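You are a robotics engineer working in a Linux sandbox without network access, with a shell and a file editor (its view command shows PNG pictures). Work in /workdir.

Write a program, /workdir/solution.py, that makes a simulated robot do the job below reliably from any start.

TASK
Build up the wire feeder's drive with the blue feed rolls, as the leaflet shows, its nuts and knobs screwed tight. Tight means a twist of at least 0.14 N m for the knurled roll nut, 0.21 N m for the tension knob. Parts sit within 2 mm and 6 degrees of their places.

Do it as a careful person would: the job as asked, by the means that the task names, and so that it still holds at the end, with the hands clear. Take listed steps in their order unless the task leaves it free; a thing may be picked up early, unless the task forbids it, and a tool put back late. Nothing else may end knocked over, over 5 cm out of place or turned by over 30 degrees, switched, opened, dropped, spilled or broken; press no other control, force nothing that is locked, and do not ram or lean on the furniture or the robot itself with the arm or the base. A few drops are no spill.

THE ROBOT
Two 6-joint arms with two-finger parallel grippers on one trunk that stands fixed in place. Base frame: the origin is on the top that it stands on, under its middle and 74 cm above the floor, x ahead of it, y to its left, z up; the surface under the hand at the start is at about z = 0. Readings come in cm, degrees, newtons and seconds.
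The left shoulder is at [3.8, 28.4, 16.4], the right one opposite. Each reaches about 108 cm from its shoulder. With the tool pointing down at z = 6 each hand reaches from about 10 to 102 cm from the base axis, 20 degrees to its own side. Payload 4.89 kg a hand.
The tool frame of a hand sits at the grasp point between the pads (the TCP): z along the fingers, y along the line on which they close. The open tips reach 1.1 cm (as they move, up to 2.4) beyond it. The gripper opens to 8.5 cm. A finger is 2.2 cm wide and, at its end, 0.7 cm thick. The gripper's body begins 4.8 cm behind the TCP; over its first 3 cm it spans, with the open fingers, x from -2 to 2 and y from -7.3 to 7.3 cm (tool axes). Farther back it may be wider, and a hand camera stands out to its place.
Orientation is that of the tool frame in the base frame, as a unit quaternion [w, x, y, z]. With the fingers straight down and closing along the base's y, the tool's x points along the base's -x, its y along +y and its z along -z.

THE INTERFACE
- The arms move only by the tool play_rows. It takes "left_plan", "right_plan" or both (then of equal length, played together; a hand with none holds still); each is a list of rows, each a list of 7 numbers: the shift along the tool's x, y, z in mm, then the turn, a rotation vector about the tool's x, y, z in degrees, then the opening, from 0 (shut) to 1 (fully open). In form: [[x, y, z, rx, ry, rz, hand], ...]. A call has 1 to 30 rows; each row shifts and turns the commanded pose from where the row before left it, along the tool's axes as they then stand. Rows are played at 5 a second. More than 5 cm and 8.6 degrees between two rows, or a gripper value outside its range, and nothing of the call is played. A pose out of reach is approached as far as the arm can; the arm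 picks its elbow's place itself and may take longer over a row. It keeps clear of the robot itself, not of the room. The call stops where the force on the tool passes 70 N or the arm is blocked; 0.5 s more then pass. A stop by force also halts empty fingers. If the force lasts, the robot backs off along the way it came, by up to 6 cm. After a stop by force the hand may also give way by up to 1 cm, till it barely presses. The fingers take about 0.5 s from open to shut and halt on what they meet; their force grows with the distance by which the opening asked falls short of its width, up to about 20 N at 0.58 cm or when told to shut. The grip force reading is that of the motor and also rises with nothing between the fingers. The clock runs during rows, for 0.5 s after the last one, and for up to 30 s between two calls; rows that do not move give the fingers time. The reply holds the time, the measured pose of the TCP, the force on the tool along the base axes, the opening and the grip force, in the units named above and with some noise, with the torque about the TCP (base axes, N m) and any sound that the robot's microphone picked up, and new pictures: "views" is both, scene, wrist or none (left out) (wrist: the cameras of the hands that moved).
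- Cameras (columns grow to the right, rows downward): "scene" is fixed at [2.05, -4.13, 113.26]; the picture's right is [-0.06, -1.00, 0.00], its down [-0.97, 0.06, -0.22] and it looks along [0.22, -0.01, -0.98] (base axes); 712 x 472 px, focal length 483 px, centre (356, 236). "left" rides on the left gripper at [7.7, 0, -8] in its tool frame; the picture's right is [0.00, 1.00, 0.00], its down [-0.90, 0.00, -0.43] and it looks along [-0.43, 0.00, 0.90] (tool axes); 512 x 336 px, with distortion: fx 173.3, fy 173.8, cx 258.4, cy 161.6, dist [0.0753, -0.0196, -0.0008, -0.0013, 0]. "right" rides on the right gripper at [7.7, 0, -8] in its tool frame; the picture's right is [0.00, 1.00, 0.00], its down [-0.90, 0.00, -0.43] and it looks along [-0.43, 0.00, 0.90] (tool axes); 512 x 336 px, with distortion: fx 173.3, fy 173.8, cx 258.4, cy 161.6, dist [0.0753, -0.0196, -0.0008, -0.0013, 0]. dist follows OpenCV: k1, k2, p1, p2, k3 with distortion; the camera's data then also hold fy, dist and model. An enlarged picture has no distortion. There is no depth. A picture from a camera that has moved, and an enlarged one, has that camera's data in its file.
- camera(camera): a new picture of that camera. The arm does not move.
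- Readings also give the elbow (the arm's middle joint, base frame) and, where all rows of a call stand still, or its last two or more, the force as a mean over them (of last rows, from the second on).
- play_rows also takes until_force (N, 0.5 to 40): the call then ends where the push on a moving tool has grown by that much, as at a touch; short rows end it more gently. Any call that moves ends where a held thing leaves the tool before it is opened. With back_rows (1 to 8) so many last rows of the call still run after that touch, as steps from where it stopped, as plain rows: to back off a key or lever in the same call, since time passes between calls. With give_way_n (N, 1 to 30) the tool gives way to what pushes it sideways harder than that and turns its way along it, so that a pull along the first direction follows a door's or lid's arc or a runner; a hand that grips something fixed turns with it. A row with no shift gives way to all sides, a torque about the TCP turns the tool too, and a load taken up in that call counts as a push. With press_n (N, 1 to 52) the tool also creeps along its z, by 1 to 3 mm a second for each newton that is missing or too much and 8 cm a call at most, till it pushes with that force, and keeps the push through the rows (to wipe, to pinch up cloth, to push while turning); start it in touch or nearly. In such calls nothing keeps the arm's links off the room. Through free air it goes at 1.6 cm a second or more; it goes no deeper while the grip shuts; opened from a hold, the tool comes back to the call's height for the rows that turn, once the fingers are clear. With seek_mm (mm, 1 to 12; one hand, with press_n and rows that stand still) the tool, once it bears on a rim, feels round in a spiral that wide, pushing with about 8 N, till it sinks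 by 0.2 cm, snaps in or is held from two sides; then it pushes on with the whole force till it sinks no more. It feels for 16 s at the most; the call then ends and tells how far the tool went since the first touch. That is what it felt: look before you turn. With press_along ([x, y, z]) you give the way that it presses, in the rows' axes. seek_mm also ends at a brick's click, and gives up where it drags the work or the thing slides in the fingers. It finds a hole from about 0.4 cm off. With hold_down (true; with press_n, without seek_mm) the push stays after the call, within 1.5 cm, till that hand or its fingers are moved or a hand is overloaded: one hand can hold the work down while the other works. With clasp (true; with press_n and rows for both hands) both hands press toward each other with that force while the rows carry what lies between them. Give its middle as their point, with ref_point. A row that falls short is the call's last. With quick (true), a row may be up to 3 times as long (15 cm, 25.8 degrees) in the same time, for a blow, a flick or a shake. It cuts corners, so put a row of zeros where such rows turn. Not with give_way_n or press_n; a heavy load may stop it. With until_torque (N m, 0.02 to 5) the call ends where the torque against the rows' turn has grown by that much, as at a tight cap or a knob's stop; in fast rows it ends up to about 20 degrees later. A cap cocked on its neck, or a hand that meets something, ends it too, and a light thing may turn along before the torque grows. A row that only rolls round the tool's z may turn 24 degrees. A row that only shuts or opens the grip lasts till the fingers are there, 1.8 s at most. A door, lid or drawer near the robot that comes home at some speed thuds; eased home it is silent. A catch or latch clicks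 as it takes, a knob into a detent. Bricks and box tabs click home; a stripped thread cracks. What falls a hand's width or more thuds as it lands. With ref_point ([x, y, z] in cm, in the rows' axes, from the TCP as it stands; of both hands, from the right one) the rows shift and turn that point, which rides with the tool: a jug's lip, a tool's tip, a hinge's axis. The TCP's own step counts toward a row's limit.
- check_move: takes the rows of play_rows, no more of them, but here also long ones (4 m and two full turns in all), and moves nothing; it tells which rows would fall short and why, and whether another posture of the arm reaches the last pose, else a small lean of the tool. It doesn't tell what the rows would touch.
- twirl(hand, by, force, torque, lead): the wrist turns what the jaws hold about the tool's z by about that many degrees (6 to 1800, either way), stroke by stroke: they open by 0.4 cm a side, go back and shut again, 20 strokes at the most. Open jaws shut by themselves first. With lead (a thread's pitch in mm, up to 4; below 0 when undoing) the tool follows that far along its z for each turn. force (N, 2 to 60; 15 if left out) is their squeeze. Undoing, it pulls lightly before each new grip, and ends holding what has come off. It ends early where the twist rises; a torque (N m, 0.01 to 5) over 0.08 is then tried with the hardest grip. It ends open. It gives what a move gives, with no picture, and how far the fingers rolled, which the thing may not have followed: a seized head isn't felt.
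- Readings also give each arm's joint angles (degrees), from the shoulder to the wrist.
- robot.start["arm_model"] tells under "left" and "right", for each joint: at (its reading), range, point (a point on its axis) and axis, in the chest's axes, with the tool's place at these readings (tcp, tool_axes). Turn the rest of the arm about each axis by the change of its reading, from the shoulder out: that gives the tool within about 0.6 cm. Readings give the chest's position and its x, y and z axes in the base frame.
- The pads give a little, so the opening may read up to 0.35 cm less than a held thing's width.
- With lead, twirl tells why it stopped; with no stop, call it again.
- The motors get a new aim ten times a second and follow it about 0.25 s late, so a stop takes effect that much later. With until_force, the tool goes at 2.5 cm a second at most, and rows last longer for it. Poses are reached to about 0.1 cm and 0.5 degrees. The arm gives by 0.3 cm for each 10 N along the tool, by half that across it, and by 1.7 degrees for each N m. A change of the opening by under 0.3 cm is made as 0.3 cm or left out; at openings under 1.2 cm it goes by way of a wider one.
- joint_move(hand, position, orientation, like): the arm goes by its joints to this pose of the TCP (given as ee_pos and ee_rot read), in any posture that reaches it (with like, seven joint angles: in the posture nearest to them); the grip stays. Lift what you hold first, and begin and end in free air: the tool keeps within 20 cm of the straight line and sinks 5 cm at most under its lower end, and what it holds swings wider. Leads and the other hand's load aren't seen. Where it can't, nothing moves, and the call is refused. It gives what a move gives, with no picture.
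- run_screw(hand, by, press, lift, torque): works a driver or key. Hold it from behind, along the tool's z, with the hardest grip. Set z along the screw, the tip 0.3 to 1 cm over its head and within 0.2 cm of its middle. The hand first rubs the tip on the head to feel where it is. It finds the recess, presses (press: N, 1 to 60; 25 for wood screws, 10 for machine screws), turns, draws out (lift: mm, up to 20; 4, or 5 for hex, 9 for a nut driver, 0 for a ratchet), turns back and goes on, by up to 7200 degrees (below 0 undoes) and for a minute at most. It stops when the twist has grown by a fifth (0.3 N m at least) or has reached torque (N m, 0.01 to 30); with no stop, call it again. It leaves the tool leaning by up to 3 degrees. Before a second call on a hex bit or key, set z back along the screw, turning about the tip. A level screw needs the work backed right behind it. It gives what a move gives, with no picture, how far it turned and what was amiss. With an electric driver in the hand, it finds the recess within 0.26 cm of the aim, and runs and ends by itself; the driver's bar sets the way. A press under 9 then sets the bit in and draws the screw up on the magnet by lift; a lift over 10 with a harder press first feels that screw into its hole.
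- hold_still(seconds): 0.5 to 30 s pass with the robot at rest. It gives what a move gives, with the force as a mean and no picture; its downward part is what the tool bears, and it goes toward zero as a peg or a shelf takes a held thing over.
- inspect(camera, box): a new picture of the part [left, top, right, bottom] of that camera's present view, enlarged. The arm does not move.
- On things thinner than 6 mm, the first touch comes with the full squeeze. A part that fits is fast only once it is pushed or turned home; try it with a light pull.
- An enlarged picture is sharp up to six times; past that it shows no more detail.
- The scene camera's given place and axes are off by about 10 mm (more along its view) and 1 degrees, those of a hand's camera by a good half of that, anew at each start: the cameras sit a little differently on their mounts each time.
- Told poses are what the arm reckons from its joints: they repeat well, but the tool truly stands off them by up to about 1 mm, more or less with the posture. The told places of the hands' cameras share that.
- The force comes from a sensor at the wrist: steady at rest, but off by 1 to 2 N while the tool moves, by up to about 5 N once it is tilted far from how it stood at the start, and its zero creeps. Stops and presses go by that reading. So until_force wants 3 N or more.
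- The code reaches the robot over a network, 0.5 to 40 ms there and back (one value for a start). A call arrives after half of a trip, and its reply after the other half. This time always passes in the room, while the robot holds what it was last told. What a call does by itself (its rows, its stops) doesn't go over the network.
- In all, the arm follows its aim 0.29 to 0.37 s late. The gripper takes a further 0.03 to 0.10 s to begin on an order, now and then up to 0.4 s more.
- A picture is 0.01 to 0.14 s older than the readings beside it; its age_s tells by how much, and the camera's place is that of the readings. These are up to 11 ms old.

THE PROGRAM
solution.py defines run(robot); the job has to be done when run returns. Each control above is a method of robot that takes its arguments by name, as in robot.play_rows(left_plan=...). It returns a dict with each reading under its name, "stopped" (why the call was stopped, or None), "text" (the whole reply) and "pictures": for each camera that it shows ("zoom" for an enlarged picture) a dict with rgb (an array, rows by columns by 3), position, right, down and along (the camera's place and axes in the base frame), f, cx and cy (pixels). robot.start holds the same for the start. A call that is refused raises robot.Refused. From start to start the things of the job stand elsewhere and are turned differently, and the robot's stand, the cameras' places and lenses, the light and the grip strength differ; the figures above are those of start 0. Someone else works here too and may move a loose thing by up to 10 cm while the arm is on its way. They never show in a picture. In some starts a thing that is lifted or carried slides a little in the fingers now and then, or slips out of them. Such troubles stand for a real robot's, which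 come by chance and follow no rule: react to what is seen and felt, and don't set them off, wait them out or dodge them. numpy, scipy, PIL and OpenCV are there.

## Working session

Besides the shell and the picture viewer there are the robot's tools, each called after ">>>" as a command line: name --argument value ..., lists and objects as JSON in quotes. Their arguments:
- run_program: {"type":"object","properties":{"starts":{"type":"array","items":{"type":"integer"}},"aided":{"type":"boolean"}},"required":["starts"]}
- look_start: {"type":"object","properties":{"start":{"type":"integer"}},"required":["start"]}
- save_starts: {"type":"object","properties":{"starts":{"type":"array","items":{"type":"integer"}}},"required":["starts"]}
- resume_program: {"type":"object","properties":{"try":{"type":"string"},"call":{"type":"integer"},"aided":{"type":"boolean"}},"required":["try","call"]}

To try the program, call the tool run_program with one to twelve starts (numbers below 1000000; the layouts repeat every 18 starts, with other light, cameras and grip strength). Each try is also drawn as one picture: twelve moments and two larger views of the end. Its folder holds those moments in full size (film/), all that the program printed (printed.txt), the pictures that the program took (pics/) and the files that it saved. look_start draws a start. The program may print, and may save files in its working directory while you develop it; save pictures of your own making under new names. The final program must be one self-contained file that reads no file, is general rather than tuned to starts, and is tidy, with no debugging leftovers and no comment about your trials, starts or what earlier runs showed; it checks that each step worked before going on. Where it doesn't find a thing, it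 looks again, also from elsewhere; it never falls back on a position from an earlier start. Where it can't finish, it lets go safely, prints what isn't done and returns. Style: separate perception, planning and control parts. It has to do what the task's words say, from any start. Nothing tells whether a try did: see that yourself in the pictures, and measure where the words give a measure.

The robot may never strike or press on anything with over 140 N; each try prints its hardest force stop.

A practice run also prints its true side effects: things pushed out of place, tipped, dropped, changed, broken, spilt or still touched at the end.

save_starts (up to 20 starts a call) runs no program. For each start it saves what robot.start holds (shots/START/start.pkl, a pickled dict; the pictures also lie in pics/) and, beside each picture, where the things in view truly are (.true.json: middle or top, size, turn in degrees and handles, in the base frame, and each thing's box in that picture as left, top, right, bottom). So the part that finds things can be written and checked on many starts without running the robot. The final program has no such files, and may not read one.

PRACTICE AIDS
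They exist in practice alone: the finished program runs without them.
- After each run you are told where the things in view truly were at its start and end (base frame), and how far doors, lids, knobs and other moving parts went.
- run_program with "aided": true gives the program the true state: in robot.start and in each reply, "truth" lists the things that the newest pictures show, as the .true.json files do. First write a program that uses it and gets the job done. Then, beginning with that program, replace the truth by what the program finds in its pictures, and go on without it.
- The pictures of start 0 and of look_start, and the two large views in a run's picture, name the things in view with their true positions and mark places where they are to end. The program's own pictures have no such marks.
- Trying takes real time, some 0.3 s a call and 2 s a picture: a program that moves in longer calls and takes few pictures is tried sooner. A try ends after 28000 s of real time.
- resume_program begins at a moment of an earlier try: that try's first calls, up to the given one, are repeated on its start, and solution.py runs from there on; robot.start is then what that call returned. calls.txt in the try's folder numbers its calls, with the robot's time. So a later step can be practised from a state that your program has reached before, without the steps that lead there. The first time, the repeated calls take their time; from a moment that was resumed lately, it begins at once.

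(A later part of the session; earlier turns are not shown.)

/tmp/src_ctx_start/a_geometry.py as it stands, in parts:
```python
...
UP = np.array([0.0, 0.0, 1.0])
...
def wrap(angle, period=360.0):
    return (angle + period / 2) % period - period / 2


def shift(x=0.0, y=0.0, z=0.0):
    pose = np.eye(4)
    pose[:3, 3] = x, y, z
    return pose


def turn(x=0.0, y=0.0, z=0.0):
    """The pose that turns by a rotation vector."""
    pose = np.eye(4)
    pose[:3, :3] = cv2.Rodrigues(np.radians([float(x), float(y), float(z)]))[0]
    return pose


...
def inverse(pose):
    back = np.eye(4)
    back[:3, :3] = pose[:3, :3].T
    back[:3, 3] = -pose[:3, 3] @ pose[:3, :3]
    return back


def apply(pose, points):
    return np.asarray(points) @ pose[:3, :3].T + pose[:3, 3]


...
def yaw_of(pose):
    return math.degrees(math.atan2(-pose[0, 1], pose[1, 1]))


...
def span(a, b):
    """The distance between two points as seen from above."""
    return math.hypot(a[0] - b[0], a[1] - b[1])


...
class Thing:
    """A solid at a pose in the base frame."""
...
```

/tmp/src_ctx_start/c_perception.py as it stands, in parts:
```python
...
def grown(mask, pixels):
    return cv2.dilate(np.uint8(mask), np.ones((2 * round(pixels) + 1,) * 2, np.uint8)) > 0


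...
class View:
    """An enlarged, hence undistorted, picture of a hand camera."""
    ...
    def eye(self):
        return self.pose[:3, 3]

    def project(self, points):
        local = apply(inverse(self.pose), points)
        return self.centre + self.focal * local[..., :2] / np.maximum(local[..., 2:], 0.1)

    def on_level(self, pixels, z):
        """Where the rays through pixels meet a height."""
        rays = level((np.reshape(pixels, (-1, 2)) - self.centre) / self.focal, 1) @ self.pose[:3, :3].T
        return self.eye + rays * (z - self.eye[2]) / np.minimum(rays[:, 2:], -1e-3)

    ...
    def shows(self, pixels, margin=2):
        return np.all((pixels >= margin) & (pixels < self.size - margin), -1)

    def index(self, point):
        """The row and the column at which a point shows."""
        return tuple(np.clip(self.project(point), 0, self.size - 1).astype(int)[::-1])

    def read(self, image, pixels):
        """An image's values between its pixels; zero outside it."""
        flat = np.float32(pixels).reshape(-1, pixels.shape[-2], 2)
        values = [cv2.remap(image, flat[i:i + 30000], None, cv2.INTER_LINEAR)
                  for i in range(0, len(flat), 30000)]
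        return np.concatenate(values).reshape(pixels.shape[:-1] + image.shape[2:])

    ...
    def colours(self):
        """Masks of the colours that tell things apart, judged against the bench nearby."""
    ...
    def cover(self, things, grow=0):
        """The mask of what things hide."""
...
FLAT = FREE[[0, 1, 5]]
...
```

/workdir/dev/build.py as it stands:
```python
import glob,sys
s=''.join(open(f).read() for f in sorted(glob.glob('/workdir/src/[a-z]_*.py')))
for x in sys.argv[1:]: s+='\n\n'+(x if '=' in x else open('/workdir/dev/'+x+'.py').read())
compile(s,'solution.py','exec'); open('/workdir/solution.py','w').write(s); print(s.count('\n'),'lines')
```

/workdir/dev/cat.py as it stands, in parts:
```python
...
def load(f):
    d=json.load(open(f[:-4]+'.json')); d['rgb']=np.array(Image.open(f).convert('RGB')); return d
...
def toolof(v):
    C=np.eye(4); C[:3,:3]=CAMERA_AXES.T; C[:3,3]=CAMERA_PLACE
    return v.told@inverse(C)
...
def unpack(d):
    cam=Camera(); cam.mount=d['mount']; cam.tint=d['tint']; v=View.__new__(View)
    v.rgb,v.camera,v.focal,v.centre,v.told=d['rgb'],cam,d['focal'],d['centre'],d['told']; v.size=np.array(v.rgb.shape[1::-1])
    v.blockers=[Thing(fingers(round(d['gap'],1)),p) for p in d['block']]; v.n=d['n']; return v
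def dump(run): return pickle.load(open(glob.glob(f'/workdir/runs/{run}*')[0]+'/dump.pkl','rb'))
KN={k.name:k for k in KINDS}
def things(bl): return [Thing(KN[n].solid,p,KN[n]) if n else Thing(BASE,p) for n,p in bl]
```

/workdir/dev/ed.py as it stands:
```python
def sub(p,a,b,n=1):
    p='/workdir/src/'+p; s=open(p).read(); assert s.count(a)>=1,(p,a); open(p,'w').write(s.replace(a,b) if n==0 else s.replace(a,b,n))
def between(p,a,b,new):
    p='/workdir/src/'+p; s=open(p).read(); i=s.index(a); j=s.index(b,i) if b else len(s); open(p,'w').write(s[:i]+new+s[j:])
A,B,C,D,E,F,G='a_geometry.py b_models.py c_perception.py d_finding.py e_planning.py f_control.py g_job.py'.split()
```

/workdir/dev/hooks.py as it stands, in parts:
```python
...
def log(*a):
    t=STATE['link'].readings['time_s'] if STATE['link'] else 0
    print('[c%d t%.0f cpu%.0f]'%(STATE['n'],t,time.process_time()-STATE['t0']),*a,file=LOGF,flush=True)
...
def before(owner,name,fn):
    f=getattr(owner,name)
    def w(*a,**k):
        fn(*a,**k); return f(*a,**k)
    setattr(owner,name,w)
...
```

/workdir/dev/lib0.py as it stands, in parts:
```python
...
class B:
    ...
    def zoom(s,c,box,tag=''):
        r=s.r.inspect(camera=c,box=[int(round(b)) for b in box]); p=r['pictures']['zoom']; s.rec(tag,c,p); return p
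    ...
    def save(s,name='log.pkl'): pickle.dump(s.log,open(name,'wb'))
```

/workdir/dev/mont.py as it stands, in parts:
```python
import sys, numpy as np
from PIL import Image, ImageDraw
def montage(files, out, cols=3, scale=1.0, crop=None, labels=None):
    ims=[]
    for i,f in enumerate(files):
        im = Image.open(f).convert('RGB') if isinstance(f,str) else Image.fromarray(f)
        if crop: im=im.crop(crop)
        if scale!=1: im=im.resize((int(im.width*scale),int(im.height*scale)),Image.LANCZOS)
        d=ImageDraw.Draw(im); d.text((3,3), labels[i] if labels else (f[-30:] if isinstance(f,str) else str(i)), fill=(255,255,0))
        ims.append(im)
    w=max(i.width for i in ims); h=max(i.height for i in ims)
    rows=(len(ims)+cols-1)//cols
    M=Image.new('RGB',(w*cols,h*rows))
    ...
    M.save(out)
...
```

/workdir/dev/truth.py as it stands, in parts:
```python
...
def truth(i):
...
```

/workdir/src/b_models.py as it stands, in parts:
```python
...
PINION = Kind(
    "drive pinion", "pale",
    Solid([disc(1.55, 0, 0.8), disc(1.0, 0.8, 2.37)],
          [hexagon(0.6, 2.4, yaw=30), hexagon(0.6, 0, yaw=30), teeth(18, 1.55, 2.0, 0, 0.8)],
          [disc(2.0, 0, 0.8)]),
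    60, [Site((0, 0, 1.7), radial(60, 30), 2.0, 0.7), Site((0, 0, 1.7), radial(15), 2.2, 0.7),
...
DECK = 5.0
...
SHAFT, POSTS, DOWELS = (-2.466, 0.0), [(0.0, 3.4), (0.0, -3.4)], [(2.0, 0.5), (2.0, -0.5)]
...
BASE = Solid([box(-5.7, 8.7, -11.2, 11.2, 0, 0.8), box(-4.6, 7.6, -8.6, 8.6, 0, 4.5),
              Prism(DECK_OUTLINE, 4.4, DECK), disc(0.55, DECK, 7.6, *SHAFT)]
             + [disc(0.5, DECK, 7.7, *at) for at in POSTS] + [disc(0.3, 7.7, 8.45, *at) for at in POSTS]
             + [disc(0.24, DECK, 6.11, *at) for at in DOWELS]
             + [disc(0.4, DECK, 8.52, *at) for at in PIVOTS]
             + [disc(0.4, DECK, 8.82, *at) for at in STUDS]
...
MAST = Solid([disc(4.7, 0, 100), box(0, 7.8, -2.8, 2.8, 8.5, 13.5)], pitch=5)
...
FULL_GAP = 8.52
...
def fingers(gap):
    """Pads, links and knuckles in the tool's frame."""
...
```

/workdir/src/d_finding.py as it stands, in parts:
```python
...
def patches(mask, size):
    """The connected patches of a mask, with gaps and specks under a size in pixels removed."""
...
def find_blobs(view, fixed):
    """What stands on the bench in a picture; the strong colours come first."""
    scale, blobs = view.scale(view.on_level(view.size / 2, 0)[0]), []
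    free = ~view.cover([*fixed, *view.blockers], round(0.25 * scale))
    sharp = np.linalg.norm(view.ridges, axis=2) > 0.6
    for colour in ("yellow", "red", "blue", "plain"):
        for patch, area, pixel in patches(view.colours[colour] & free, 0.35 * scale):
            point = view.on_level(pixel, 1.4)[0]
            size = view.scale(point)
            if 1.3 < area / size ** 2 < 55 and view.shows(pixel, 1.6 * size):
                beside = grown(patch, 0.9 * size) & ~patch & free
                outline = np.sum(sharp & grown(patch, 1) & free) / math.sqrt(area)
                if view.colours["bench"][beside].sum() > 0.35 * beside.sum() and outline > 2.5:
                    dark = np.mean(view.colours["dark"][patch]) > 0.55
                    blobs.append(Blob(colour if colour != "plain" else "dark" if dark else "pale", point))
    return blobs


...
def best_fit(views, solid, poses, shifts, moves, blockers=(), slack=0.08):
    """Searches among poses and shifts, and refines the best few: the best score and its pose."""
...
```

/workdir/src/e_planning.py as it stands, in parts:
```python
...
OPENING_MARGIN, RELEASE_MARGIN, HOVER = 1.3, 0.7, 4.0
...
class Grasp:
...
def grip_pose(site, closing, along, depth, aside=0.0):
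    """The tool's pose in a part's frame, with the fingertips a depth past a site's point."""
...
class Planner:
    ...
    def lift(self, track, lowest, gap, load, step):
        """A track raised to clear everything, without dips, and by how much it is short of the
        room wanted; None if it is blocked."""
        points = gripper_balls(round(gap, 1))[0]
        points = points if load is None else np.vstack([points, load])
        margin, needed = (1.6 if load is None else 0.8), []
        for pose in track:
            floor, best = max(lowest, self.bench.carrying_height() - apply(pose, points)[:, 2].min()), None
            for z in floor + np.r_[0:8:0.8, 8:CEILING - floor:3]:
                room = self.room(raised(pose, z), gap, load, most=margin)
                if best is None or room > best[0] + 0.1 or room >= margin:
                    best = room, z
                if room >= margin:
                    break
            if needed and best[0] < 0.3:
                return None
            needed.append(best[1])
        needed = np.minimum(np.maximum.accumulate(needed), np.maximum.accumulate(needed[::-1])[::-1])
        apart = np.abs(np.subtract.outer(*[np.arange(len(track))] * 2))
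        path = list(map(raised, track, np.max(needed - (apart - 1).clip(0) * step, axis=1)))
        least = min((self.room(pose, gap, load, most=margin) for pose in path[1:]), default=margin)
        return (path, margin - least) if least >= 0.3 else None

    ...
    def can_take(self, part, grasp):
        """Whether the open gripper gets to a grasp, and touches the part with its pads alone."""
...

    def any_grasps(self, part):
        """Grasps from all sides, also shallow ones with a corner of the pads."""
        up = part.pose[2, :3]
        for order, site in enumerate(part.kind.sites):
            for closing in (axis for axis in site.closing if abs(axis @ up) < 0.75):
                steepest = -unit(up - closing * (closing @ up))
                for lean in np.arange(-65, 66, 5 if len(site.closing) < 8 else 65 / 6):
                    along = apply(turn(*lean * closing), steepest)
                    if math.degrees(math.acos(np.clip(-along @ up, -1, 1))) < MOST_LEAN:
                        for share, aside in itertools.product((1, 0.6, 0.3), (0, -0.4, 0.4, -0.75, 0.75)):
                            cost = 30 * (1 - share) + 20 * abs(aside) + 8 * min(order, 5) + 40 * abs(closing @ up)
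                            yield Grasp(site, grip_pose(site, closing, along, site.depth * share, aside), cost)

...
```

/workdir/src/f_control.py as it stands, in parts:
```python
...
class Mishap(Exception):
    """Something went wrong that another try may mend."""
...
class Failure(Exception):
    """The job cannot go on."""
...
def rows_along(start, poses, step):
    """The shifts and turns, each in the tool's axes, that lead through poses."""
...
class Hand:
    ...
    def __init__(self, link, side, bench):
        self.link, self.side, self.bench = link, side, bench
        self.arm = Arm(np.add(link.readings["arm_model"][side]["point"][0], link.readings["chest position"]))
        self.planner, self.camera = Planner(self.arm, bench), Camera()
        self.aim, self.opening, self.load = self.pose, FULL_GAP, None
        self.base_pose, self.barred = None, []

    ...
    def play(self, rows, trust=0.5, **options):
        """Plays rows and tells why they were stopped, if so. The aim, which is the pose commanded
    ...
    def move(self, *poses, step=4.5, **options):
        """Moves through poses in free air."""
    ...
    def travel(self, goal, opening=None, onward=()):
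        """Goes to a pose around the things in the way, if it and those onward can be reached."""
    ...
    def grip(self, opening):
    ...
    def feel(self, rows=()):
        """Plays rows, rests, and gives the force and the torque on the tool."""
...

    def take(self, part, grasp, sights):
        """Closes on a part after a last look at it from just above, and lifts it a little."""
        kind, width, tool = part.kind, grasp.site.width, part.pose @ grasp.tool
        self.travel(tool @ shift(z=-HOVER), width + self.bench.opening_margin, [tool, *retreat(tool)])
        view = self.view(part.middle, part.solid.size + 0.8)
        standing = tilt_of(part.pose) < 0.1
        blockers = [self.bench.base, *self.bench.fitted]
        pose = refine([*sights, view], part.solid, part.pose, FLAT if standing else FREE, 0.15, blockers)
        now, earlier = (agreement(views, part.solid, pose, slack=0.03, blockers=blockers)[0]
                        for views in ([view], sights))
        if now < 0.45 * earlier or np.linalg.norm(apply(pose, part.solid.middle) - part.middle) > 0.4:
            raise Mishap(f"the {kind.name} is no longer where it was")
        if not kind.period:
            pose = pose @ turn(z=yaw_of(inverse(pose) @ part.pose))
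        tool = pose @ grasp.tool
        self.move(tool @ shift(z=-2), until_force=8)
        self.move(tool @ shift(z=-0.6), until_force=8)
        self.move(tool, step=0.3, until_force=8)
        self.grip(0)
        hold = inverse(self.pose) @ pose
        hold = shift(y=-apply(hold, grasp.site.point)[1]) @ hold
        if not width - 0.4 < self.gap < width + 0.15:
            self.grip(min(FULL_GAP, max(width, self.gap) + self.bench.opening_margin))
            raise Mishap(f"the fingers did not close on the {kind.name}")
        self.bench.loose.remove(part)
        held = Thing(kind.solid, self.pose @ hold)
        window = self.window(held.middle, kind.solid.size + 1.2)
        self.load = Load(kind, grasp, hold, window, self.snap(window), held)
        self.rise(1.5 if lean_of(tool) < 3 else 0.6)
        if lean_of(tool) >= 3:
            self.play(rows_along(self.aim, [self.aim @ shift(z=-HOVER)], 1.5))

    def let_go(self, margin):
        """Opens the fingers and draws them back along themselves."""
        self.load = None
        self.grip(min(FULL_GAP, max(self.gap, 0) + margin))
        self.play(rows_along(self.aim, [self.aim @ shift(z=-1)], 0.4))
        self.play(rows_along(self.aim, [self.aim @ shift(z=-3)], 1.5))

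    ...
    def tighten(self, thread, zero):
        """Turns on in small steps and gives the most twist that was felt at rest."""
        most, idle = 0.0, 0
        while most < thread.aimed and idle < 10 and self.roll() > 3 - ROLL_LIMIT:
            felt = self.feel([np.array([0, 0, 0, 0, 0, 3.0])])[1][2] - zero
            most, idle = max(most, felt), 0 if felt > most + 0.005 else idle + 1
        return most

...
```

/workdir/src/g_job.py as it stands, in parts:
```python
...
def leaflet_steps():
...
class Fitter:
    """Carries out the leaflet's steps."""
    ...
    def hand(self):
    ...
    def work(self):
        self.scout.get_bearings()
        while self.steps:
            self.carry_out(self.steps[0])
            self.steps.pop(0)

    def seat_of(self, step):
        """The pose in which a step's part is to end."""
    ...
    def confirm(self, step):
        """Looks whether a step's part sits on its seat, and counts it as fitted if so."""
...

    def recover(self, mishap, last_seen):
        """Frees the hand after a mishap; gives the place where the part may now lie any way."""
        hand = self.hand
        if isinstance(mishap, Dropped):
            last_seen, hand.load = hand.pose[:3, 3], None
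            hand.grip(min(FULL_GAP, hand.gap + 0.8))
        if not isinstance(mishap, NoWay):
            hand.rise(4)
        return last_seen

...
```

```bash
cd /workdir/dev && cat > t12.py <<'E'
from cat import *
D=dump('038_start115'); R=[d for d in D if d[0]=='rec']
cams={}
for d in R: cams[tuple(d[1]['tint'])]=unpack(d[1]).camera
cams=list(cams.values()); ims=[]
P=np.array([5.5,-15.6,1.4])
for f in sorted(glob.glob('../runs/038_start115/pics/*zoom.png'))[:110]:
    d=load(f)
    if d['position'][2]<35: continue
    v=View(d,cams[0]); v.blockers=[]
    if not v.shows(v.project(P),20) or v.scale(P)>14: continue
    scale=v.scale(v.on_level(v.size/2,0)[0]); sharp=np.linalg.norm(v.ridges,axis=2)>.6
    for patch,area,pixel in patches(v.colours['yellow'],.35*scale):
        pt=v.on_level(pixel,1.4)[0]
        if span(pt,P)<4:
            size=v.scale(pt); beside=grown(patch,.9*size)&~patch
            print(f[-12:],pt,'area %.1f'%(area/size**2),'bench %.2f'%v.colours['bench'][beside].mean(),'outline %.1f'%(np.sum(sharp&grown(patch,1))/math.sqrt(area)),'size %.1f'%size)
    r,c=v.index(P); im=v.rgb.copy(); im2=im.copy(); im2[v.colours['bench']]=(0,0,255); im2[v.colours['yellow']]=(255,255,0)
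    ims.append(np.hstack([im,im2]))
Image.fromarray(np.vstack([cv2.resize(i,(1024,336)) for i in ims[:3]])).save('/tmp/m.png')
E
python3 t12.py
```

```text
067_zoom.png [  4.38 -15.73   1.4 ] area 21.3 bench 0.33 outline 16.4 size 6.1
123_zoom.png [  5.01 -15.25   1.4 ] area 14.4 bench 0.33 outline 10.5 size 5.8
```

View /tmp/m.png

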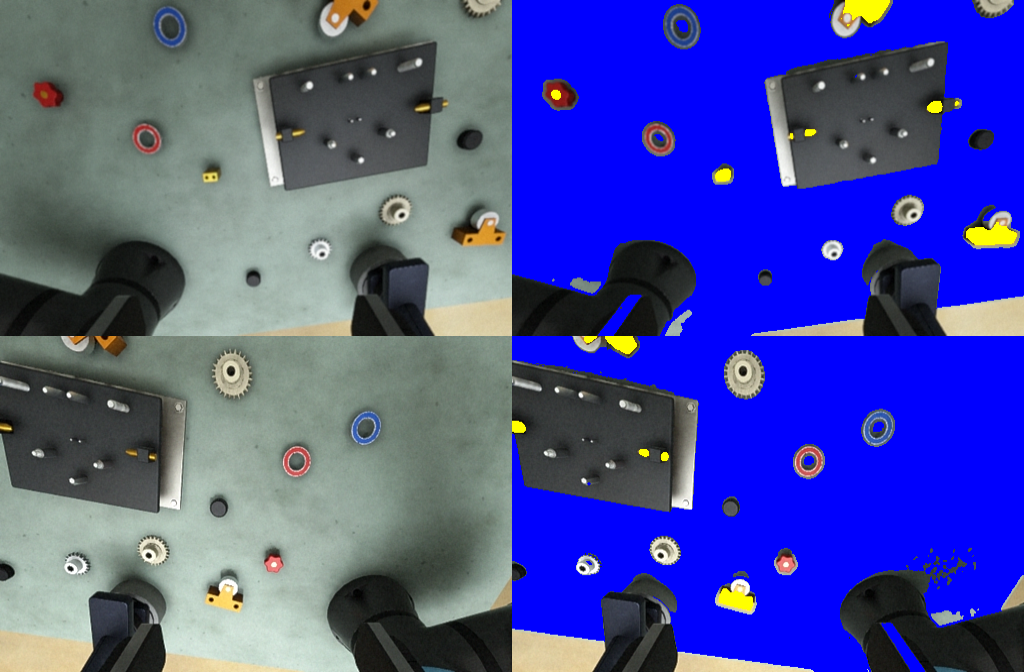

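```bash
cd /workdir/dev && cat truth.py; cat > t13.py <<'E'
from cat import *
import collections
res=collections.defaultdict(list)
for run in sorted(glob.glob('../runs/038_*'))+sorted(glob.glob('../runs/037_*')):
    s=int(run.split('start')[1]); D=pickle.load(open(run+'/dump.pkl','rb'))
    T=[t for t in truth(s%18) if 'leaflet' not in t['name']]
    cal=[d for d in D if d[0]=='cal']; cams=[unpack(c[1][0]).camera for c in cal]; base=Thing(BASE,cal[0][2])
    ncal=cal[1][1][0]['n']
    W=[]
    for f in sorted(glob.glob(run+'/pics/*zoom.png'))[:120]:
        d=json.load(open(f[:-4]+'.json'))
        if d['position'][2]>35 and abs(d['f']-260)<8: W.append(f)
    for k,f in enumerate(W[4:14]):
        v=View(load(f),cams[k>=5]); v.blockers=[Thing(fingers(FULL_GAP),toolof(v))]
        scale=v.scale(v.on_level(v.size/2,0)[0]); sharp=np.linalg.norm(v.ridges,axis=2)>.6
        free=~v.cover([base,Thing(MAST,np.eye(4)),*v.blockers],round(.25*scale))
        for colour in ("yellow","red","blue","plain"):
          for patch,area,pixel in patches(v.colours[colour]&free,.35*scale):
            pt=v.on_level(pixel,1.4)[0]; size=v.scale(pt)
            if not(1.3<area/size**2<55 and v.shows(pixel,1.6*size)): continue
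            out=np.sum(sharp&grown(patch,1)&free)/math.sqrt(area)
            t=min(T,key=lambda t:span(t['centre'],pt)); good=span(t['centre'],pt)<2.6 and (KN[t['name']].colour==colour or colour=='plain' and KN[t['name']].colour in('pale','dark'))
            if span(t['centre'],pt)<5 and not good: continue
            a=grown(patch,.9*size)&~patch&free; b=grown(patch,.9*size+3)&~grown(patch,3)&free
            res[good,colour].append((v.colours['bench'][a].sum()/(a.sum()+1),v.colours['bench'][b].sum()/(b.sum()+1),out,area/size**2))
for k,r in sorted(res.items()):
    r=np.array(r); print(k,len(r),'old',np.percentile(r[:,0],[0,2,10,50]),'new',np.percentile(r[:,1],[0,2,10,50]),'outline',np.percentile(r[:,2],[0,2,10,50]),'pass old',np.sum((r[:,0]>.35)&(r[:,2]>2.5)),'new',[int(np.sum((r[:,1]>x)&(r[:,2]>2.5))) for x in (.35,.45,.55)])
E
python3 t13.py
```

```text
import json, numpy as np, pickle
EXTRA={0:[('red feed roll',33.5,-37.5)],1:[('carrier gear',19.4,33.9),('carrier gear',12.2,13.4)],13:[('tension knob',16.3,-49.5),('red feed roll',33.5,12.5)],17:[('carrier gear',6.0,-28.1),('knurled roll nut',13.3,-30.9)]}
def truth(i):
    out=[]; i%=18
    for c in('scene','left','right'):
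        for t in json.load(open(f'/workdir/shots/{i}/pics/000_{c}.true.json'))['things']:
            if not any(t['name']==o['name'] and t['centre']==o['centre'] for o in out): out.append(t)
    for n,x,y in EXTRA.get(i,[]): out.append(dict(name=n,centre=[x,y,1.]))
    return outTraceback (most recent call last):
  File "/workdir/dev/t13.py", line 18, in <module>
    for patch,area,pixel in patches(v.colours[colour]&free,.35*scale):
                                    ^^^^^^^^^
    val = self.func(instance)
  File "<string>", line 587, in colours
TypeError: unsupported operand type(s) for -: 'float' and 'NoneType'
```

```bash
cd /workdir/dev && sed -i 's/    ncal=.*/    for c in cams: c.tint=[d[1]["tint"] for d in D if d[0]=="rec" and np.allclose(d[1]["mount"],c.mount)][0]/' t13.py && python3 t13.py
```

```text
(False, 'blue') 256 old [0. 0. 0. 0.] new [0. 0. 0. 0.] outline [0.   0.01 1.54 6.16] pass old 10 new [33, 27, 20]
(False, 'plain') 265 old [0.   0.05 0.19 0.79] new [0.   0.38 0.44 0.86] outline [ 0.    1.38  7.19 15.29] pass old 219 new [253, 223, 183]
(False, 'red') 173 old [0. 0. 0. 0.] new [0. 0. 0. 0.] outline [3.58 4.13 4.54 5.47] pass old 30 new [30, 30, 30]
(False, 'yellow') 302 old [0. 0. 0. 0.] new [0. 0. 0. 0.] outline [0.   0.09 3.66 5.99] pass old 4 new [5, 4, 4]
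(True, 'blue') 119 old [0.46 0.5  0.57 0.66] new [0.86 0.87 0.93 0.98] outline [10.87 12.47 15.58 21.13] pass old 119 new [119, 119, 119]
(True, 'plain') 314 old [0.96 0.98 0.99 1.  ] new [0.88 0.95 1.   1.  ] outline [ 8.76 10.33 11.12 15.55] pass old 314 new [314, 314, 314]
(True, 'red') 242 old [0.33 0.39 0.47 0.56] new [0.62 0.77 0.88 0.98] outline [ 7.97 10.8  13.93 18.51] pass old 241 new [242, 242, 242]
(True, 'yellow') 200 old [0.33 0.34 0.39 0.48] new [0.66 0.7  0.78 0.87] outline [ 5.77  9.66 11.42 16.7 ] pass old 193 new [200, 200, 200]
```

```bash
cd /workdir && python3 - <<'E'
exec(open('dev/ed.py').read())
sub(D,'''                beside = grown(patch, 0.9 * size) & ~patch & free''','''                beside = grown(patch, 0.9 * size + 3) & ~grown(patch, 3) & free''')
sub(D,'''> 0.35 * beside.sum()''','''> 0.45 * beside.sum()''')
E
cd dev && cat > t12.py <<'E'
from cat import *
D=dump('038_start109'); R=[d for d in D if d[0]=='confirm']
P=R[0][3]
for d in R:
    V=[unpack(x) for x in d[1]]; bl=things(d[4]); base=bl[0].pose
    seat=base@shift(*SHAFT,DECK)@turn(z=-30)
    s,p=best_fit(V,PINION.solid,[seat@turn(z=a) for a in range(-10,11,2)],np.zeros((1,3)),FLAT*[.3,.3,1,1,1,1],[b for b in bl if b.kind is not PINION],.03)
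    print(V[0].n,d[2],'%.2f'%s,'%.1f'%yaw_of(inverse(seat)@p))
E
python3 t12.py; awk '/c(49[1-9]|5[0-9][0-9]) /' ../runs/038_start109/log.txt | grep -v " rec" | cut -c1-200
```

```text
157 drive pinion 0.61 0.2
193 carrier gear 0.55 0.3
249 carrier gear 0.54 0.7
356 brass wire guide 0.47 11.5
417 blue feed roll 0.56 -8.5
491 blue feed roll 0.50 -9.1
591 knurled roll nut 0.57 -8.5
723 knurled roll nut 0.57 -8.0
760 pressure arm 0.00 -10.0
797 pressure arm 0.00 -10.0
910 tension knob 0.00 -10.0
1017 tension knob 0.00 -10.0
[c491 t505 cpu41]   confirm 0.67 [0.08 0.03 0.06] blue feed roll at [29.15  6.63  6.96] tilt 0 yaw -0.8 | true d[0.05 0.03 0.06] tilt 0 yaw 79.0
[c491 t505 cpu41] === STEP knurled roll nut
[c491 t505 cpu41] use right
[c509 t533 cpu42] take knurled roll nut at [ 56.88 -12.9    0.83] tilt 0 yaw 1.6 | true d[ 0.08 -0.1  -0.07] tilt 0 yaw -73.0 lean 0 site 0 cost 0
[c519 t548 cpu43]   held gap 2.61 F 23.7 hold-nominal [-0.03  0.   -0.    0.03  0.23 -0.04]
[c523 t555 cpu44]   slide 0.016 knurled roll nut at [29.05 13.24 10.13] tilt 0 yaw 39.3 | true d[0.05 0.04 0.03] tilt 0 yaw -27.0
[c532 t571 cpu44]   thread True [-0.11  0.12 -0.16] F [-4.2, 6.9, -3.2]
[c574 t680 cpu44]   stroke stop roll 102 z 11.10
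[c576 t683 cpu44]   tighten 0.21 zero -0.01 roll 96
[c591 t696 cpu44]   confirm 0.75 [ 0.   -0.01  0.02] knurled roll nut at [29.13 13.29  8.58] tilt 0 yaw 7.5 | true d[ 0.13 -0.11 -0.02] tilt 0 yaw -13.0
[c591 t696 cpu44] === STEP knurled roll nut
[c591 t696 cpu44] use left
```

```bash
cd /workdir && awk '/c(2[5-9][0-9]|3[0-9][0-9]|40[0-9]|41[0-7]) /' runs/038_start109/log.txt | grep -v " rec" | cut -c1-220; cd dev; cat > t12.py <<'E'
from cat import *
D=dump('038_start109'); R=[d for d in D if d[0]=='confirm']
ims=[unpack(x).rgb for d in R[2:5] for x in d[1]]
M=np.vstack([np.hstack([cv2.resize(i,(512,336)) for i in ims[k:k+3]]) for k in (0,3,6)])
Image.fromarray(M).save('/tmp/m.png')
E
python3 t12.py
```

```text
[c254 t267 cpu22] take brass wire guide at [ 23.13 -16.67   2.  ] tilt 0 yaw 103.3 | true d[ 0.13 -0.07  0.  ] tilt 0 yaw 103.0 lean 0 site 0 cost 0
[c263 t278 cpu22]   held gap 1.21 F 23.5 hold-nominal [ 0.01  0.01 -0.05  0.48  0.06 -0.16]
[c267 t283 cpu22]   slide 0.147 brass wire guide at [31.03  9.9   9.25] tilt 1 yaw 90.1 | true d[ 0.03 -0.1   0.25] tilt 1 yaw 90.0
[c267 t283 cpu22] MISHAP Mishap it has slid in the fingers [31.03  9.9  11.51] gap 1.21
[c268 t284 cpu22] set_down [15. 20.  0.] tilt 0 lean 0
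[c289 t302 cpu28] resolve 0.79 [15.16 19.96  2.  ] brass wire guide at [15.17 19.95  2.  ] tilt 0 yaw 90.2 | true d[ 0.17 -0.15 -0.  ] tilt 0 yaw 90.0
[c289 t302 cpu28] take brass wire guide at [15.17 19.95  2.  ] tilt 0 yaw 90.2 | true d[ 0.17 -0.15 -0.  ] tilt 0 yaw 90.0 lean 0 site 0 cost 0
[c298 t314 cpu28]   held gap 1.21 F 23.6 hold-nominal [ 0.02 -0.    0.01 -0.18 -0.3   0.31]
[c302 t318 cpu28]   slide 0.898 brass wire guide at [31.16  9.95  9.09] tilt 0 yaw 90.2 | true d[ 0.06 -0.05  1.19] tilt 2 yaw 90.0
[c302 t318 cpu28] MISHAP Mishap it has slid in the fingers [31.16  9.95 11.41] gap 1.21
[c303 t320 cpu28] set_down [15. 20.  0.] tilt 0 lean 0
[c324 t336 cpu33] resolve 0.81 [15.17 19.62  2.  ] brass wire guide at [15.16 19.65  1.97] tilt 0 yaw 90.2 | true d[ 0.16 -0.05 -0.03] tilt 0 yaw 90.0
[c324 t336 cpu33] take brass wire guide at [15.16 19.65  1.97] tilt 0 yaw 90.2 | true d[ 0.16 -0.05 -0.03] tilt 0 yaw 90.0 lean 0 site 0 cost 0
[c333 t348 cpu33]   held gap 1.21 F 23.8 hold-nominal [ 0.02 -0.    0.04 -0.12  0.29  0.05]
[c337 t352 cpu33]   slide 0.021 brass wire guide at [31.09  9.87  9.13] tilt 0 yaw 89.9 | true d[-0.01 -0.13 -0.07] tilt 0 yaw 90.0
[c340 t354 cpu33]       ['until_force'] [31.09, 9.93, 9.3] [-3.9, 0.0, 2.5] [0.03, 0.06, 0.03] 1.21
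[c341 t356 cpu33]       ['press_n'] [31.07, 9.94, 9.29] [-3.4, -2.9, 9.4] [-0.03, 0.0, 0.01] 1.21
[c341 t358 cpu33]   home True [-0.05  0.03 -0.06] F [-3.4, -2.9, 9.4]
[c356 t368 cpu34]   confirm 0.66 [ 0.02 -0.   -0.01] brass wire guide at [31.14  9.9   6.99] tilt 0 yaw 90.2 | true d[ 0.14 -0.1  -0.01] tilt 0 yaw 90.0
[c356 t368 cpu34] === STEP blue feed roll
[c361 t370 cpu34] take blue feed roll at [41.55 22.97  0.7 ] tilt 0 yaw 1.6 | true d[ 0.15 -0.13  0.  ] tilt 0 yaw -77.0 lean 0 site 0 cost 0
[c370 t380 cpu35]   >> stopped in row 3 (right hand): the held thing left the tool; the commanded pose is now the measured one 
[c370 t381 cpu35] MISHAP Dropped the blue feed roll left the fingers [41.53 23.02  4.02] gap 0.0
[c385 t390 cpu37] resolve 0.86 [41.67 22.92  0.7 ] blue feed roll at [41.65 22.91  0.72] tilt 1 yaw -0.1 | true d[ 0.15 -0.09  0.02] tilt 0 yaw -78.0
[c385 t390 cpu37] take blue feed roll at [41.65 22.91  0.72] tilt 1 yaw -0.1 | true d[ 0.15 -0.09  0.02] tilt 0 yaw -78.0 lean 1 site 0 cost 0
[c394 t402 cpu37]   held gap 3.86 F 23.9 hold-nominal [ 0.01  0.   -0.01  0.03 -0.07 -0.15]
[c398 t405 cpu37]   slide 0.000 blue feed roll at [29.09 13.32 10.13] tilt 0 yaw -0.1 | true d[-0.01 -0.08  0.03] tilt 0 yaw -79.0
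[c401 t407 cpu37]       ['until_force'] [29.08, 13.36, 8.79] [-1.3, -1.5, 4.8] [-0.05, -0.01, 0.0] 3.86
[c402 t410 cpu37]       ['press_n'] [29.08, 13.36, 8.79] [-2.0, -2.6, 9.4] [-0.1, 0.04, 0.02] 3.86
[c402 t412 cpu37]   home True [-0.05  0.05  0.06] F [-2.0, -2.6, 9.4]
[c417 t422 cpu38]   confirm 0.85 [ 0.09 -0.02  0.03] blue feed roll at [29.21 13.28  6.93] tilt 0 yaw -1.2 | true d[ 0.11 -0.12  0.03] tilt 0 yaw -79.0
[c417 t422 cpu38] === STEP blue feed roll
[c417 t422 cpu38] use left
```

View /tmp/m.png

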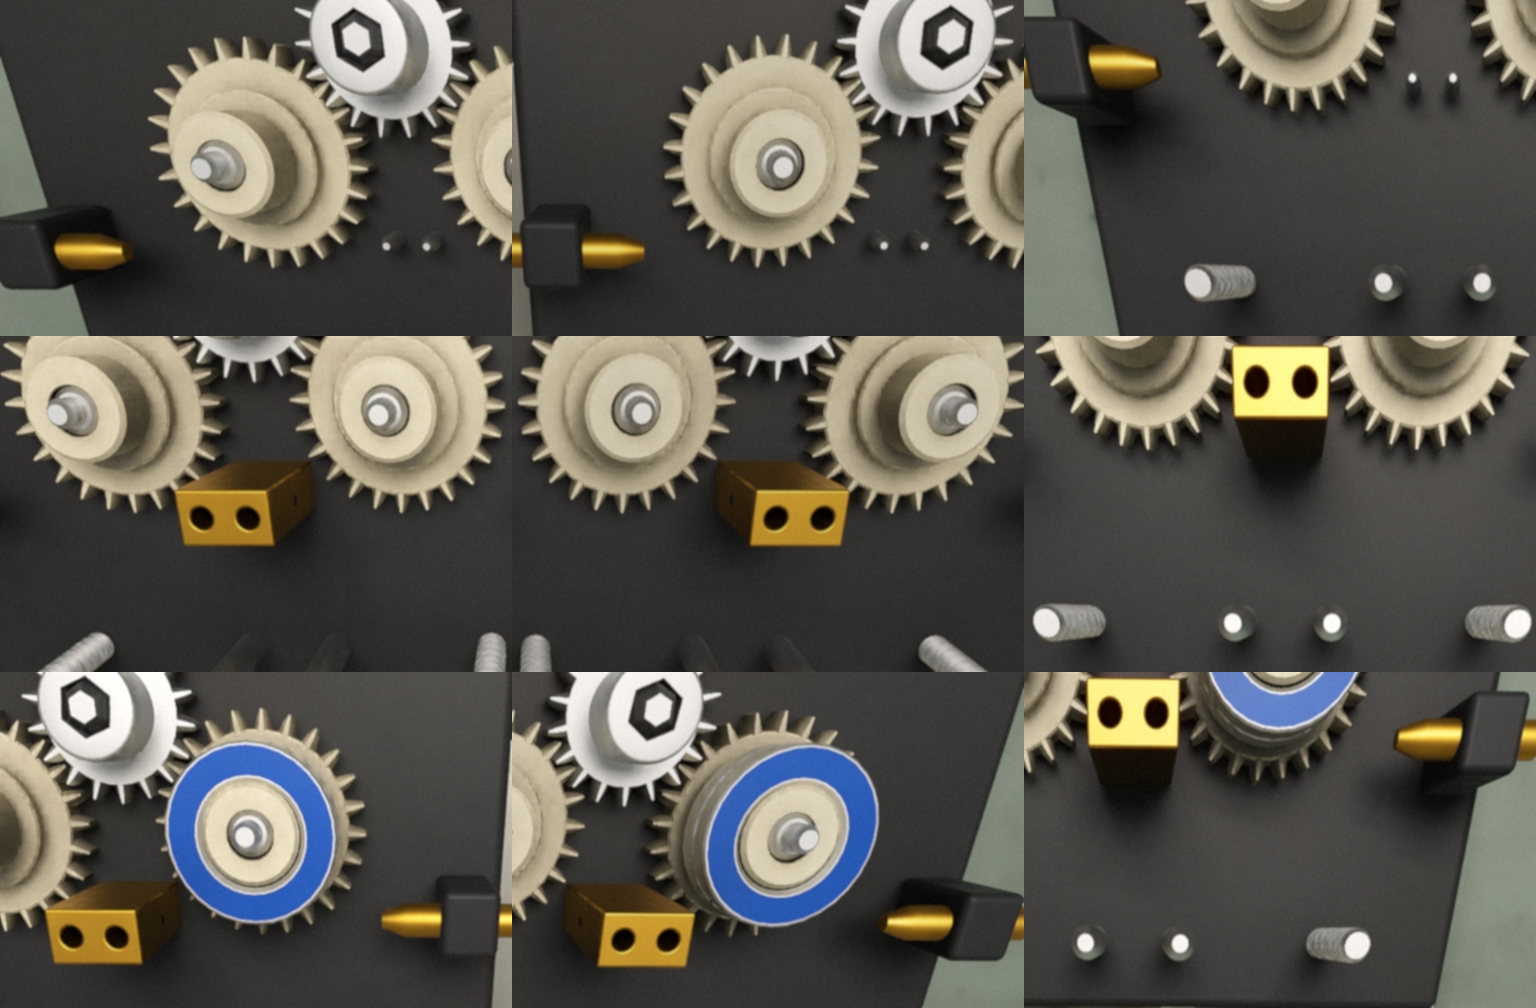

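```bash
cd /workdir && python3 - <<'E'
exec(open('dev/ed.py').read())
sub(E,'''        margin, needed = (1.6 if load is None else 0.8), []''','''        margin, needed = 1.5, []''')
sub(E,'''    def any_grasps(self, part):''','''    def grasps_in_place(self, part):
        """Shallow grasps with one side of the pads, for a part that sits among others."""
        site = part.kind.sites[0]
        for closing, aside in itertools.product(site.closing, (0.7, -0.7)):
            grasp = Grasp(site, grip_pose(site, closing, -UP, 0.0, aside), 0.0)
            if self.can_take(part, grasp):
                yield grasp

    def any_grasps(self, part):''')
between(F,'''        tool = pose @ grasp.tool
        self.move(tool @ shift(z=-2)''','''        self.bench.loose.remove(part)''','''        self.close_on(kind, pose @ grasp.tool, width)
        hold = inverse(self.pose) @ pose
        hold = shift(y=-apply(hold, grasp.site.point)[1]) @ hold
''')
sub(F,'''    def take(self, part, grasp, sights):''','''    def close_on(self, kind, tool, width):
        """Goes down to a pose from just behind it, and grips a part there."""
        self.move(tool @ shift(z=-2), until_force=8)
        self.move(tool @ shift(z=-0.6), until_force=8)
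        self.move(tool, step=0.3, until_force=8)
        self.grip(0)
        if not width - 0.4 < self.gap < width + 0.15:
            self.grip(min(FULL_GAP, max(width, self.gap) + self.bench.opening_margin))
            raise Mishap(f"the fingers did not close on the {kind.name}")

    def take(self, part, grasp, sights):''')
sub(F,'''    def let_go(self, margin):''','''    def turn_in_place(self, part, grasp, angle):
        """Turns a seated part about its axis, unless it resists."""
        tool, width = part.pose @ grasp.tool, grasp.site.width
        self.travel(tool @ shift(z=-HOVER), width + self.bench.opening_margin, [tool])
        self.close_on(part.kind, tool, width)
        hold = inverse(part.pose) @ self.aim
        poses = [part.pose @ turn(z=share * angle) @ hold for share in np.linspace(0, 1, 9)]
        self.play(rows_along(self.aim, poses, 0.2), trust=0, until_torque=0.1)
        self.let_go(RELEASE_MARGIN)

    def let_go(self, margin):''')
sub(F,'''            felt = self.feel([np.array([0, 0, 0, 0, 0, 3.0])])[1][2] - zero''','''            felt = self.feel([np.array([0, 0, 0, 0, 0, 3.0 if most < 0.1 else 1.5])])[1][2] - zero''')
sub(G,'''            self.steps.pop(0)
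''','''            self.steps.pop(0)
        self.square_pinion()
''')
sub(G,'''    def recover(self, mishap, last_seen):''','''    def square_pinion(self):
        """Turns the pinion back if the work has nudged it round within its play on the shaft."""
        bench, step = self.bench, leaflet_steps()[0]
        bench.cramped = True
        for _ in range(4):
            bench.fitted = [thing for thing in bench.fitted if thing.kind is not PINION]
            if not self.confirm(step):
                raise Failure("the drive pinion is not seen on its seat")
            pinion = bench.fitted[-1]
            angle = wrap(yaw_of(self.seat_of(step)) - yaw_of(pinion.pose), PINION.period)
            if abs(angle) < 4:
                return
            for grasp in itertools.islice(self.hand.planner.grasps_in_place(pinion), 1):
                try:
                    self.hand.turn_in_place(pinion, grasp, angle)
                except Mishap as mishap:
                    self.recover(mishap, None)
        raise Failure("the drive pinion is not square on its shaft")

    def recover(self, mishap, last_seen):''')
E
sed -n '/def take(self, part, grasp/,/def turn_in/p' src/f_control.py
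cat > dev/nudge.py <<'E'

_sq=Fitter.square_pinion
def _s(s):
    st=leaflet_steps()[0]; s.bench.cramped=True; p=s.bench.fitted[0]
    G=list(s.hand.planner.grasps_in_place(p)); log('grasps',len(G)); STATE['v']=1
    s.hand.turn_in_place(p,G[0],float(np.random.default_rng().choice([-11,-8,8,11])))
    _sq(s)
Fitter.square_pinion=_s
before(Hand,'turn_in_place',lambda s,p,g,a:log('TURN',a))
E
python3 dev/build.py hooks nudge
```

```text
    def take(self, part, grasp, sights):
        """Closes on a part after a last look at it from just above, and lifts it a little."""
        kind, width, tool = part.kind, grasp.site.width, part.pose @ grasp.tool
        self.travel(tool @ shift(z=-HOVER), width + self.bench.opening_margin, [tool, *retreat(tool)])
        view = self.view(part.middle, part.solid.size + 0.8)
        standing = tilt_of(part.pose) < 0.1
        blockers = [self.bench.base, *self.bench.fitted]
        pose = refine([*sights, view], part.solid, part.pose, FLAT if standing else FREE, 0.15, blockers)
        now, earlier = (agreement(views, part.solid, pose, slack=0.03, blockers=blockers)[0]
                        for views in ([view], sights))
        if now < 0.45 * earlier or np.linalg.norm(apply(pose, part.solid.middle) - part.middle) > 0.4:
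            raise Mishap(f"the {kind.name} is no longer where it was")
        if not kind.period:
            pose = pose @ turn(z=yaw_of(inverse(pose) @ part.pose))
        self.close_on(kind, pose @ grasp.tool, width)
        hold = inverse(self.pose) @ pose
        hold = shift(y=-apply(hold, grasp.site.point)[1]) @ hold
        self.bench.loose.remove(part)
        held = Thing(kind.solid, self.pose @ hold)
        window = self.window(held.middle, kind.solid.size + 1.2)
        self.load = Load(kind, grasp, hold, window, self.snap(window), held)
        self.rise(1.5 if lean_of(tool) < 3 else 0.6)
        if lean_of(tool) >= 3:
            self.play(rows_along(self.aim, [self.aim @ shift(z=-HOVER)], 1.5))

    def turn_in_place(self, part, grasp, angle):
2304 lines
```

>>> run_program --starts '[117,118,119]' --aided true

```text
start 117: the program ran to its end; ended at 1296 s after 952 calls; force stops 0; side effects: none; picture: runs/039_start117/film.png
truly, at the start (base frame, cm): drive pinion middle [22.9, 33.5, 1.2], turned -175.0 degrees; brass wire guide middle [22.1, -35.8, 2.0], turned -10.0 degrees; blue feed roll middle [13.7, 0.2, 0.7], turned 69.0 degrees; pressure arm middle [28.9, 18.8, 1.5], turned -115.0 degrees; carrier gear middle [38.7, 14.7, 1.3], turned 32.0 degrees; blue feed roll middle [18.8, -29.8, 0.7], turned -98.0 degrees; pressure arm middle [-2.1, -11.2, 1.5], turned -124.0 degrees; knurled roll nut middle [17.3, 22.7, 0.9], turned 38.0 degrees; tension knob middle [38.6, 0.2, 1.3], turned -90.0 degrees; knurled roll nut middle [39.5, -27.8, 0.9], turned 30.0 degrees; tension knob middle [55.6, -24.3, 1.3], turned -41.0 degrees; feeder leaflet middle [56.0, 11.7, 13.3], turned -92.0 degrees; red feed roll middle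 [28.5, 27.5, 0.7], turned -90.0 degrees; red feed roll middle [28.5, -27.5, 0.7], turned -90.0 degrees
truly, at the end (base frame, cm): drive pinion middle [21.5, 0.0, 6.2], turned -151.0 degrees; brass wire guide middle [26.0, 0.0, 7.0], turned 90.0 degrees; carrier gear middle [24.0, -3.4, 6.3], turned 164.0 degrees; blue feed roll middle [24.0, 3.5, 6.9], turned 70.0 degrees; pressure arm middle [28.7, 3.4, 6.5], turned -90.0 degrees; carrier gear middle [24.0, 3.4, 6.3], turned 38.0 degrees; blue feed roll middle [24.0, -3.4, 6.9], turned -99.0 degrees; pressure arm middle [28.7, -3.3, 6.5], turned -91.0 degrees; knurled roll nut middle [24.0, 3.4, 8.6], turned 55.0 degrees; tension knob middle [30.5, 5.6, 9.2], turned -64.0 degrees; knurled roll nut middle [24.0, -3.4, 8.6], turned 88.0 degrees; tension knob middle [30.5, -5.6, 9.2], turned -13.0 degrees; red feed roll middle [28.5, -27.5, 0.7], turned -90.0 degrees
carrier gear: the carrier gear is no longer where it was
The drive is built up.

start 118: the program ran to its end; ended at 1225 s after 875 calls; force stops 0; side effects: none; picture: runs/039_start118/film.png
truly, at the start (base frame, cm): drive pinion middle [16.6, 12.6, 1.2], turned 158.0 degrees; brass wire guide middle [46.8, 16.2, 2.0], turned -91.0 degrees; carrier gear middle [42.9, 52.1, 1.3], turned 95.0 degrees; blue feed roll middle [21.7, 29.4, 0.7], turned 36.0 degrees; pressure arm middle [38.9, 30.8, 1.5], turned 171.0 degrees; carrier gear middle [20.0, -3.6, 1.3], turned -113.0 degrees; blue feed roll middle [20.8, -33.6, 0.7], turned -160.0 degrees; pressure arm middle [24.4, -21.3, 1.5], turned -25.0 degrees; knurled roll nut middle [20.3, 18.7, 0.9], turned 102.0 degrees; tension knob middle [40.9, 39.3, 1.3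], turned 54.0 degrees; knurled roll nut middle [30.7, -4.2, 0.9], turned -59.0 degrees; tension knob middle [50.1, -19.0, 1.3], turned 20.0 degrees; feeder leaflet middle [62.6, 14.2, 13.3], turned -90.0 degrees; red feed roll middle [33.5, -17.5, 0.7], turned -90.0 degrees; red feed roll middle [33.5, 37.5, 0.7], turned -90.0 degrees
truly, at the end (base frame, cm): drive pinion middle [26.5, 10.0, 6.2], turned 150.0 degrees; brass wire guide middle [31.0, 10.0, 7.0], turned -90.0 degrees; carrier gear middle [29.0, 6.6, 6.3], turned 99.0 degrees; blue feed roll middle [29.0, 13.5, 6.9], turned 31.0 degrees; pressure arm middle [33.8, 13.4, 6.5], turned -90.0 degrees; carrier gear middle [29.0, 13.4, 6.3], turned -118.0 degrees; blue feed roll middle [29.0, 6.6, 6.9], turned -159.0 degrees; pressure arm middle [33.8, 6.6, 6.5], turned -90.0 degrees; knurled roll nut middle [29.0, 13.4, 8.6], turned -125.0 degrees; tension knob middle [35.5, 15.6, 9.2], turned 48.0 degrees; knurled roll nut middle [29.0, 6.6, 8.6], turned -44.0 degrees; tension knob middle [35.5, 4.4, 9.2], turned 31.0 degrees; red feed roll middle [33.5, 37.5, 0.7], turned -90.0 degrees; feeder leaflet middle [62.6, 14.2, 13.3], turned -90.0 degrees
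The drive is built up.

start 119: the program ran to its end; ended at 1257 s after 918 calls; force stops 0; side effects: none; picture: runs/039_start119/film.png
truly, at the start (base frame, cm): drive pinion middle [46.4, 17.9, 1.2], turned 146.0 degrees; brass wire guide middle [16.2, -31.5, 2.0], turned 80.0 degrees; blue feed roll middle [43.1, -3.0, 0.7], turned -43.0 degrees; pressure arm middle [59.0, 21.0, 1.5], turned 154.0 degrees; carrier gear middle [18.1, -39.6, 1.3], turned -46.0 degrees; blue feed roll middle [43.4, -24.9, 0.7], turned 65.0 degrees; pressure arm middle [35.0, -28.8, 1.5], turned 122.0 degrees; knurled roll nut middle [46.0, 31.2, 0.9], turned 32.0 degrees; knurled roll nut middle [25.7, -29.3, 0.9], turned -151.0 degrees; tension knob middle [42.6, -43.1, 1.3], turned -131.0 degrees; feeder leaflet middle [59.4, -10.9, 13.3], turned -89.0 degrees; red feed roll middle [33.5, 17.5, 0.7], turned -90.0 degrees; red feed roll middle [33.5, -37.5, 0.7], turned -90.0 degrees
truly, at the end (base frame, cm): drive pinion middle [26.5, -10.0, 6.2], turned 150.0 degrees; brass wire guide middle [31.0, -10.0, 7.0], turned 90.0 degrees; carrier gear middle [29.0, -6.6, 6.3], turned -148.0 degrees; blue feed roll middle [29.1, -6.6, 6.9], turned -92.0 degrees; pressure arm middle [33.8, -13.4, 6.5], turned -90.0 degrees; carrier gear middle [29.0, -13.4, 6.3], turned -22.0 degrees; blue feed roll middle [29.0, -13.5, 6.9], turned 65.0 degrees; pressure arm middle [33.8, -6.6, 6.5], turned -90.0 degrees; knurled roll nut middle [29.0, -13.4, 8.6], turned 51.0 degrees; tension knob middle [35.5, -4.4, 9.2], turned 149.0 degrees; knurled roll nut middle [29.0, -6.6, 8.6], turned -129.0 degrees; tension knob middle [35.5, -15.6, 9.2], turned -93.0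 degrees; red feed roll middle [33.5, -37.5, 0.7], turned -90.0 degrees; feeder leaflet middle [59.4, -10.9, 13.3], turned -89.0 degrees
The drive is built up.
```

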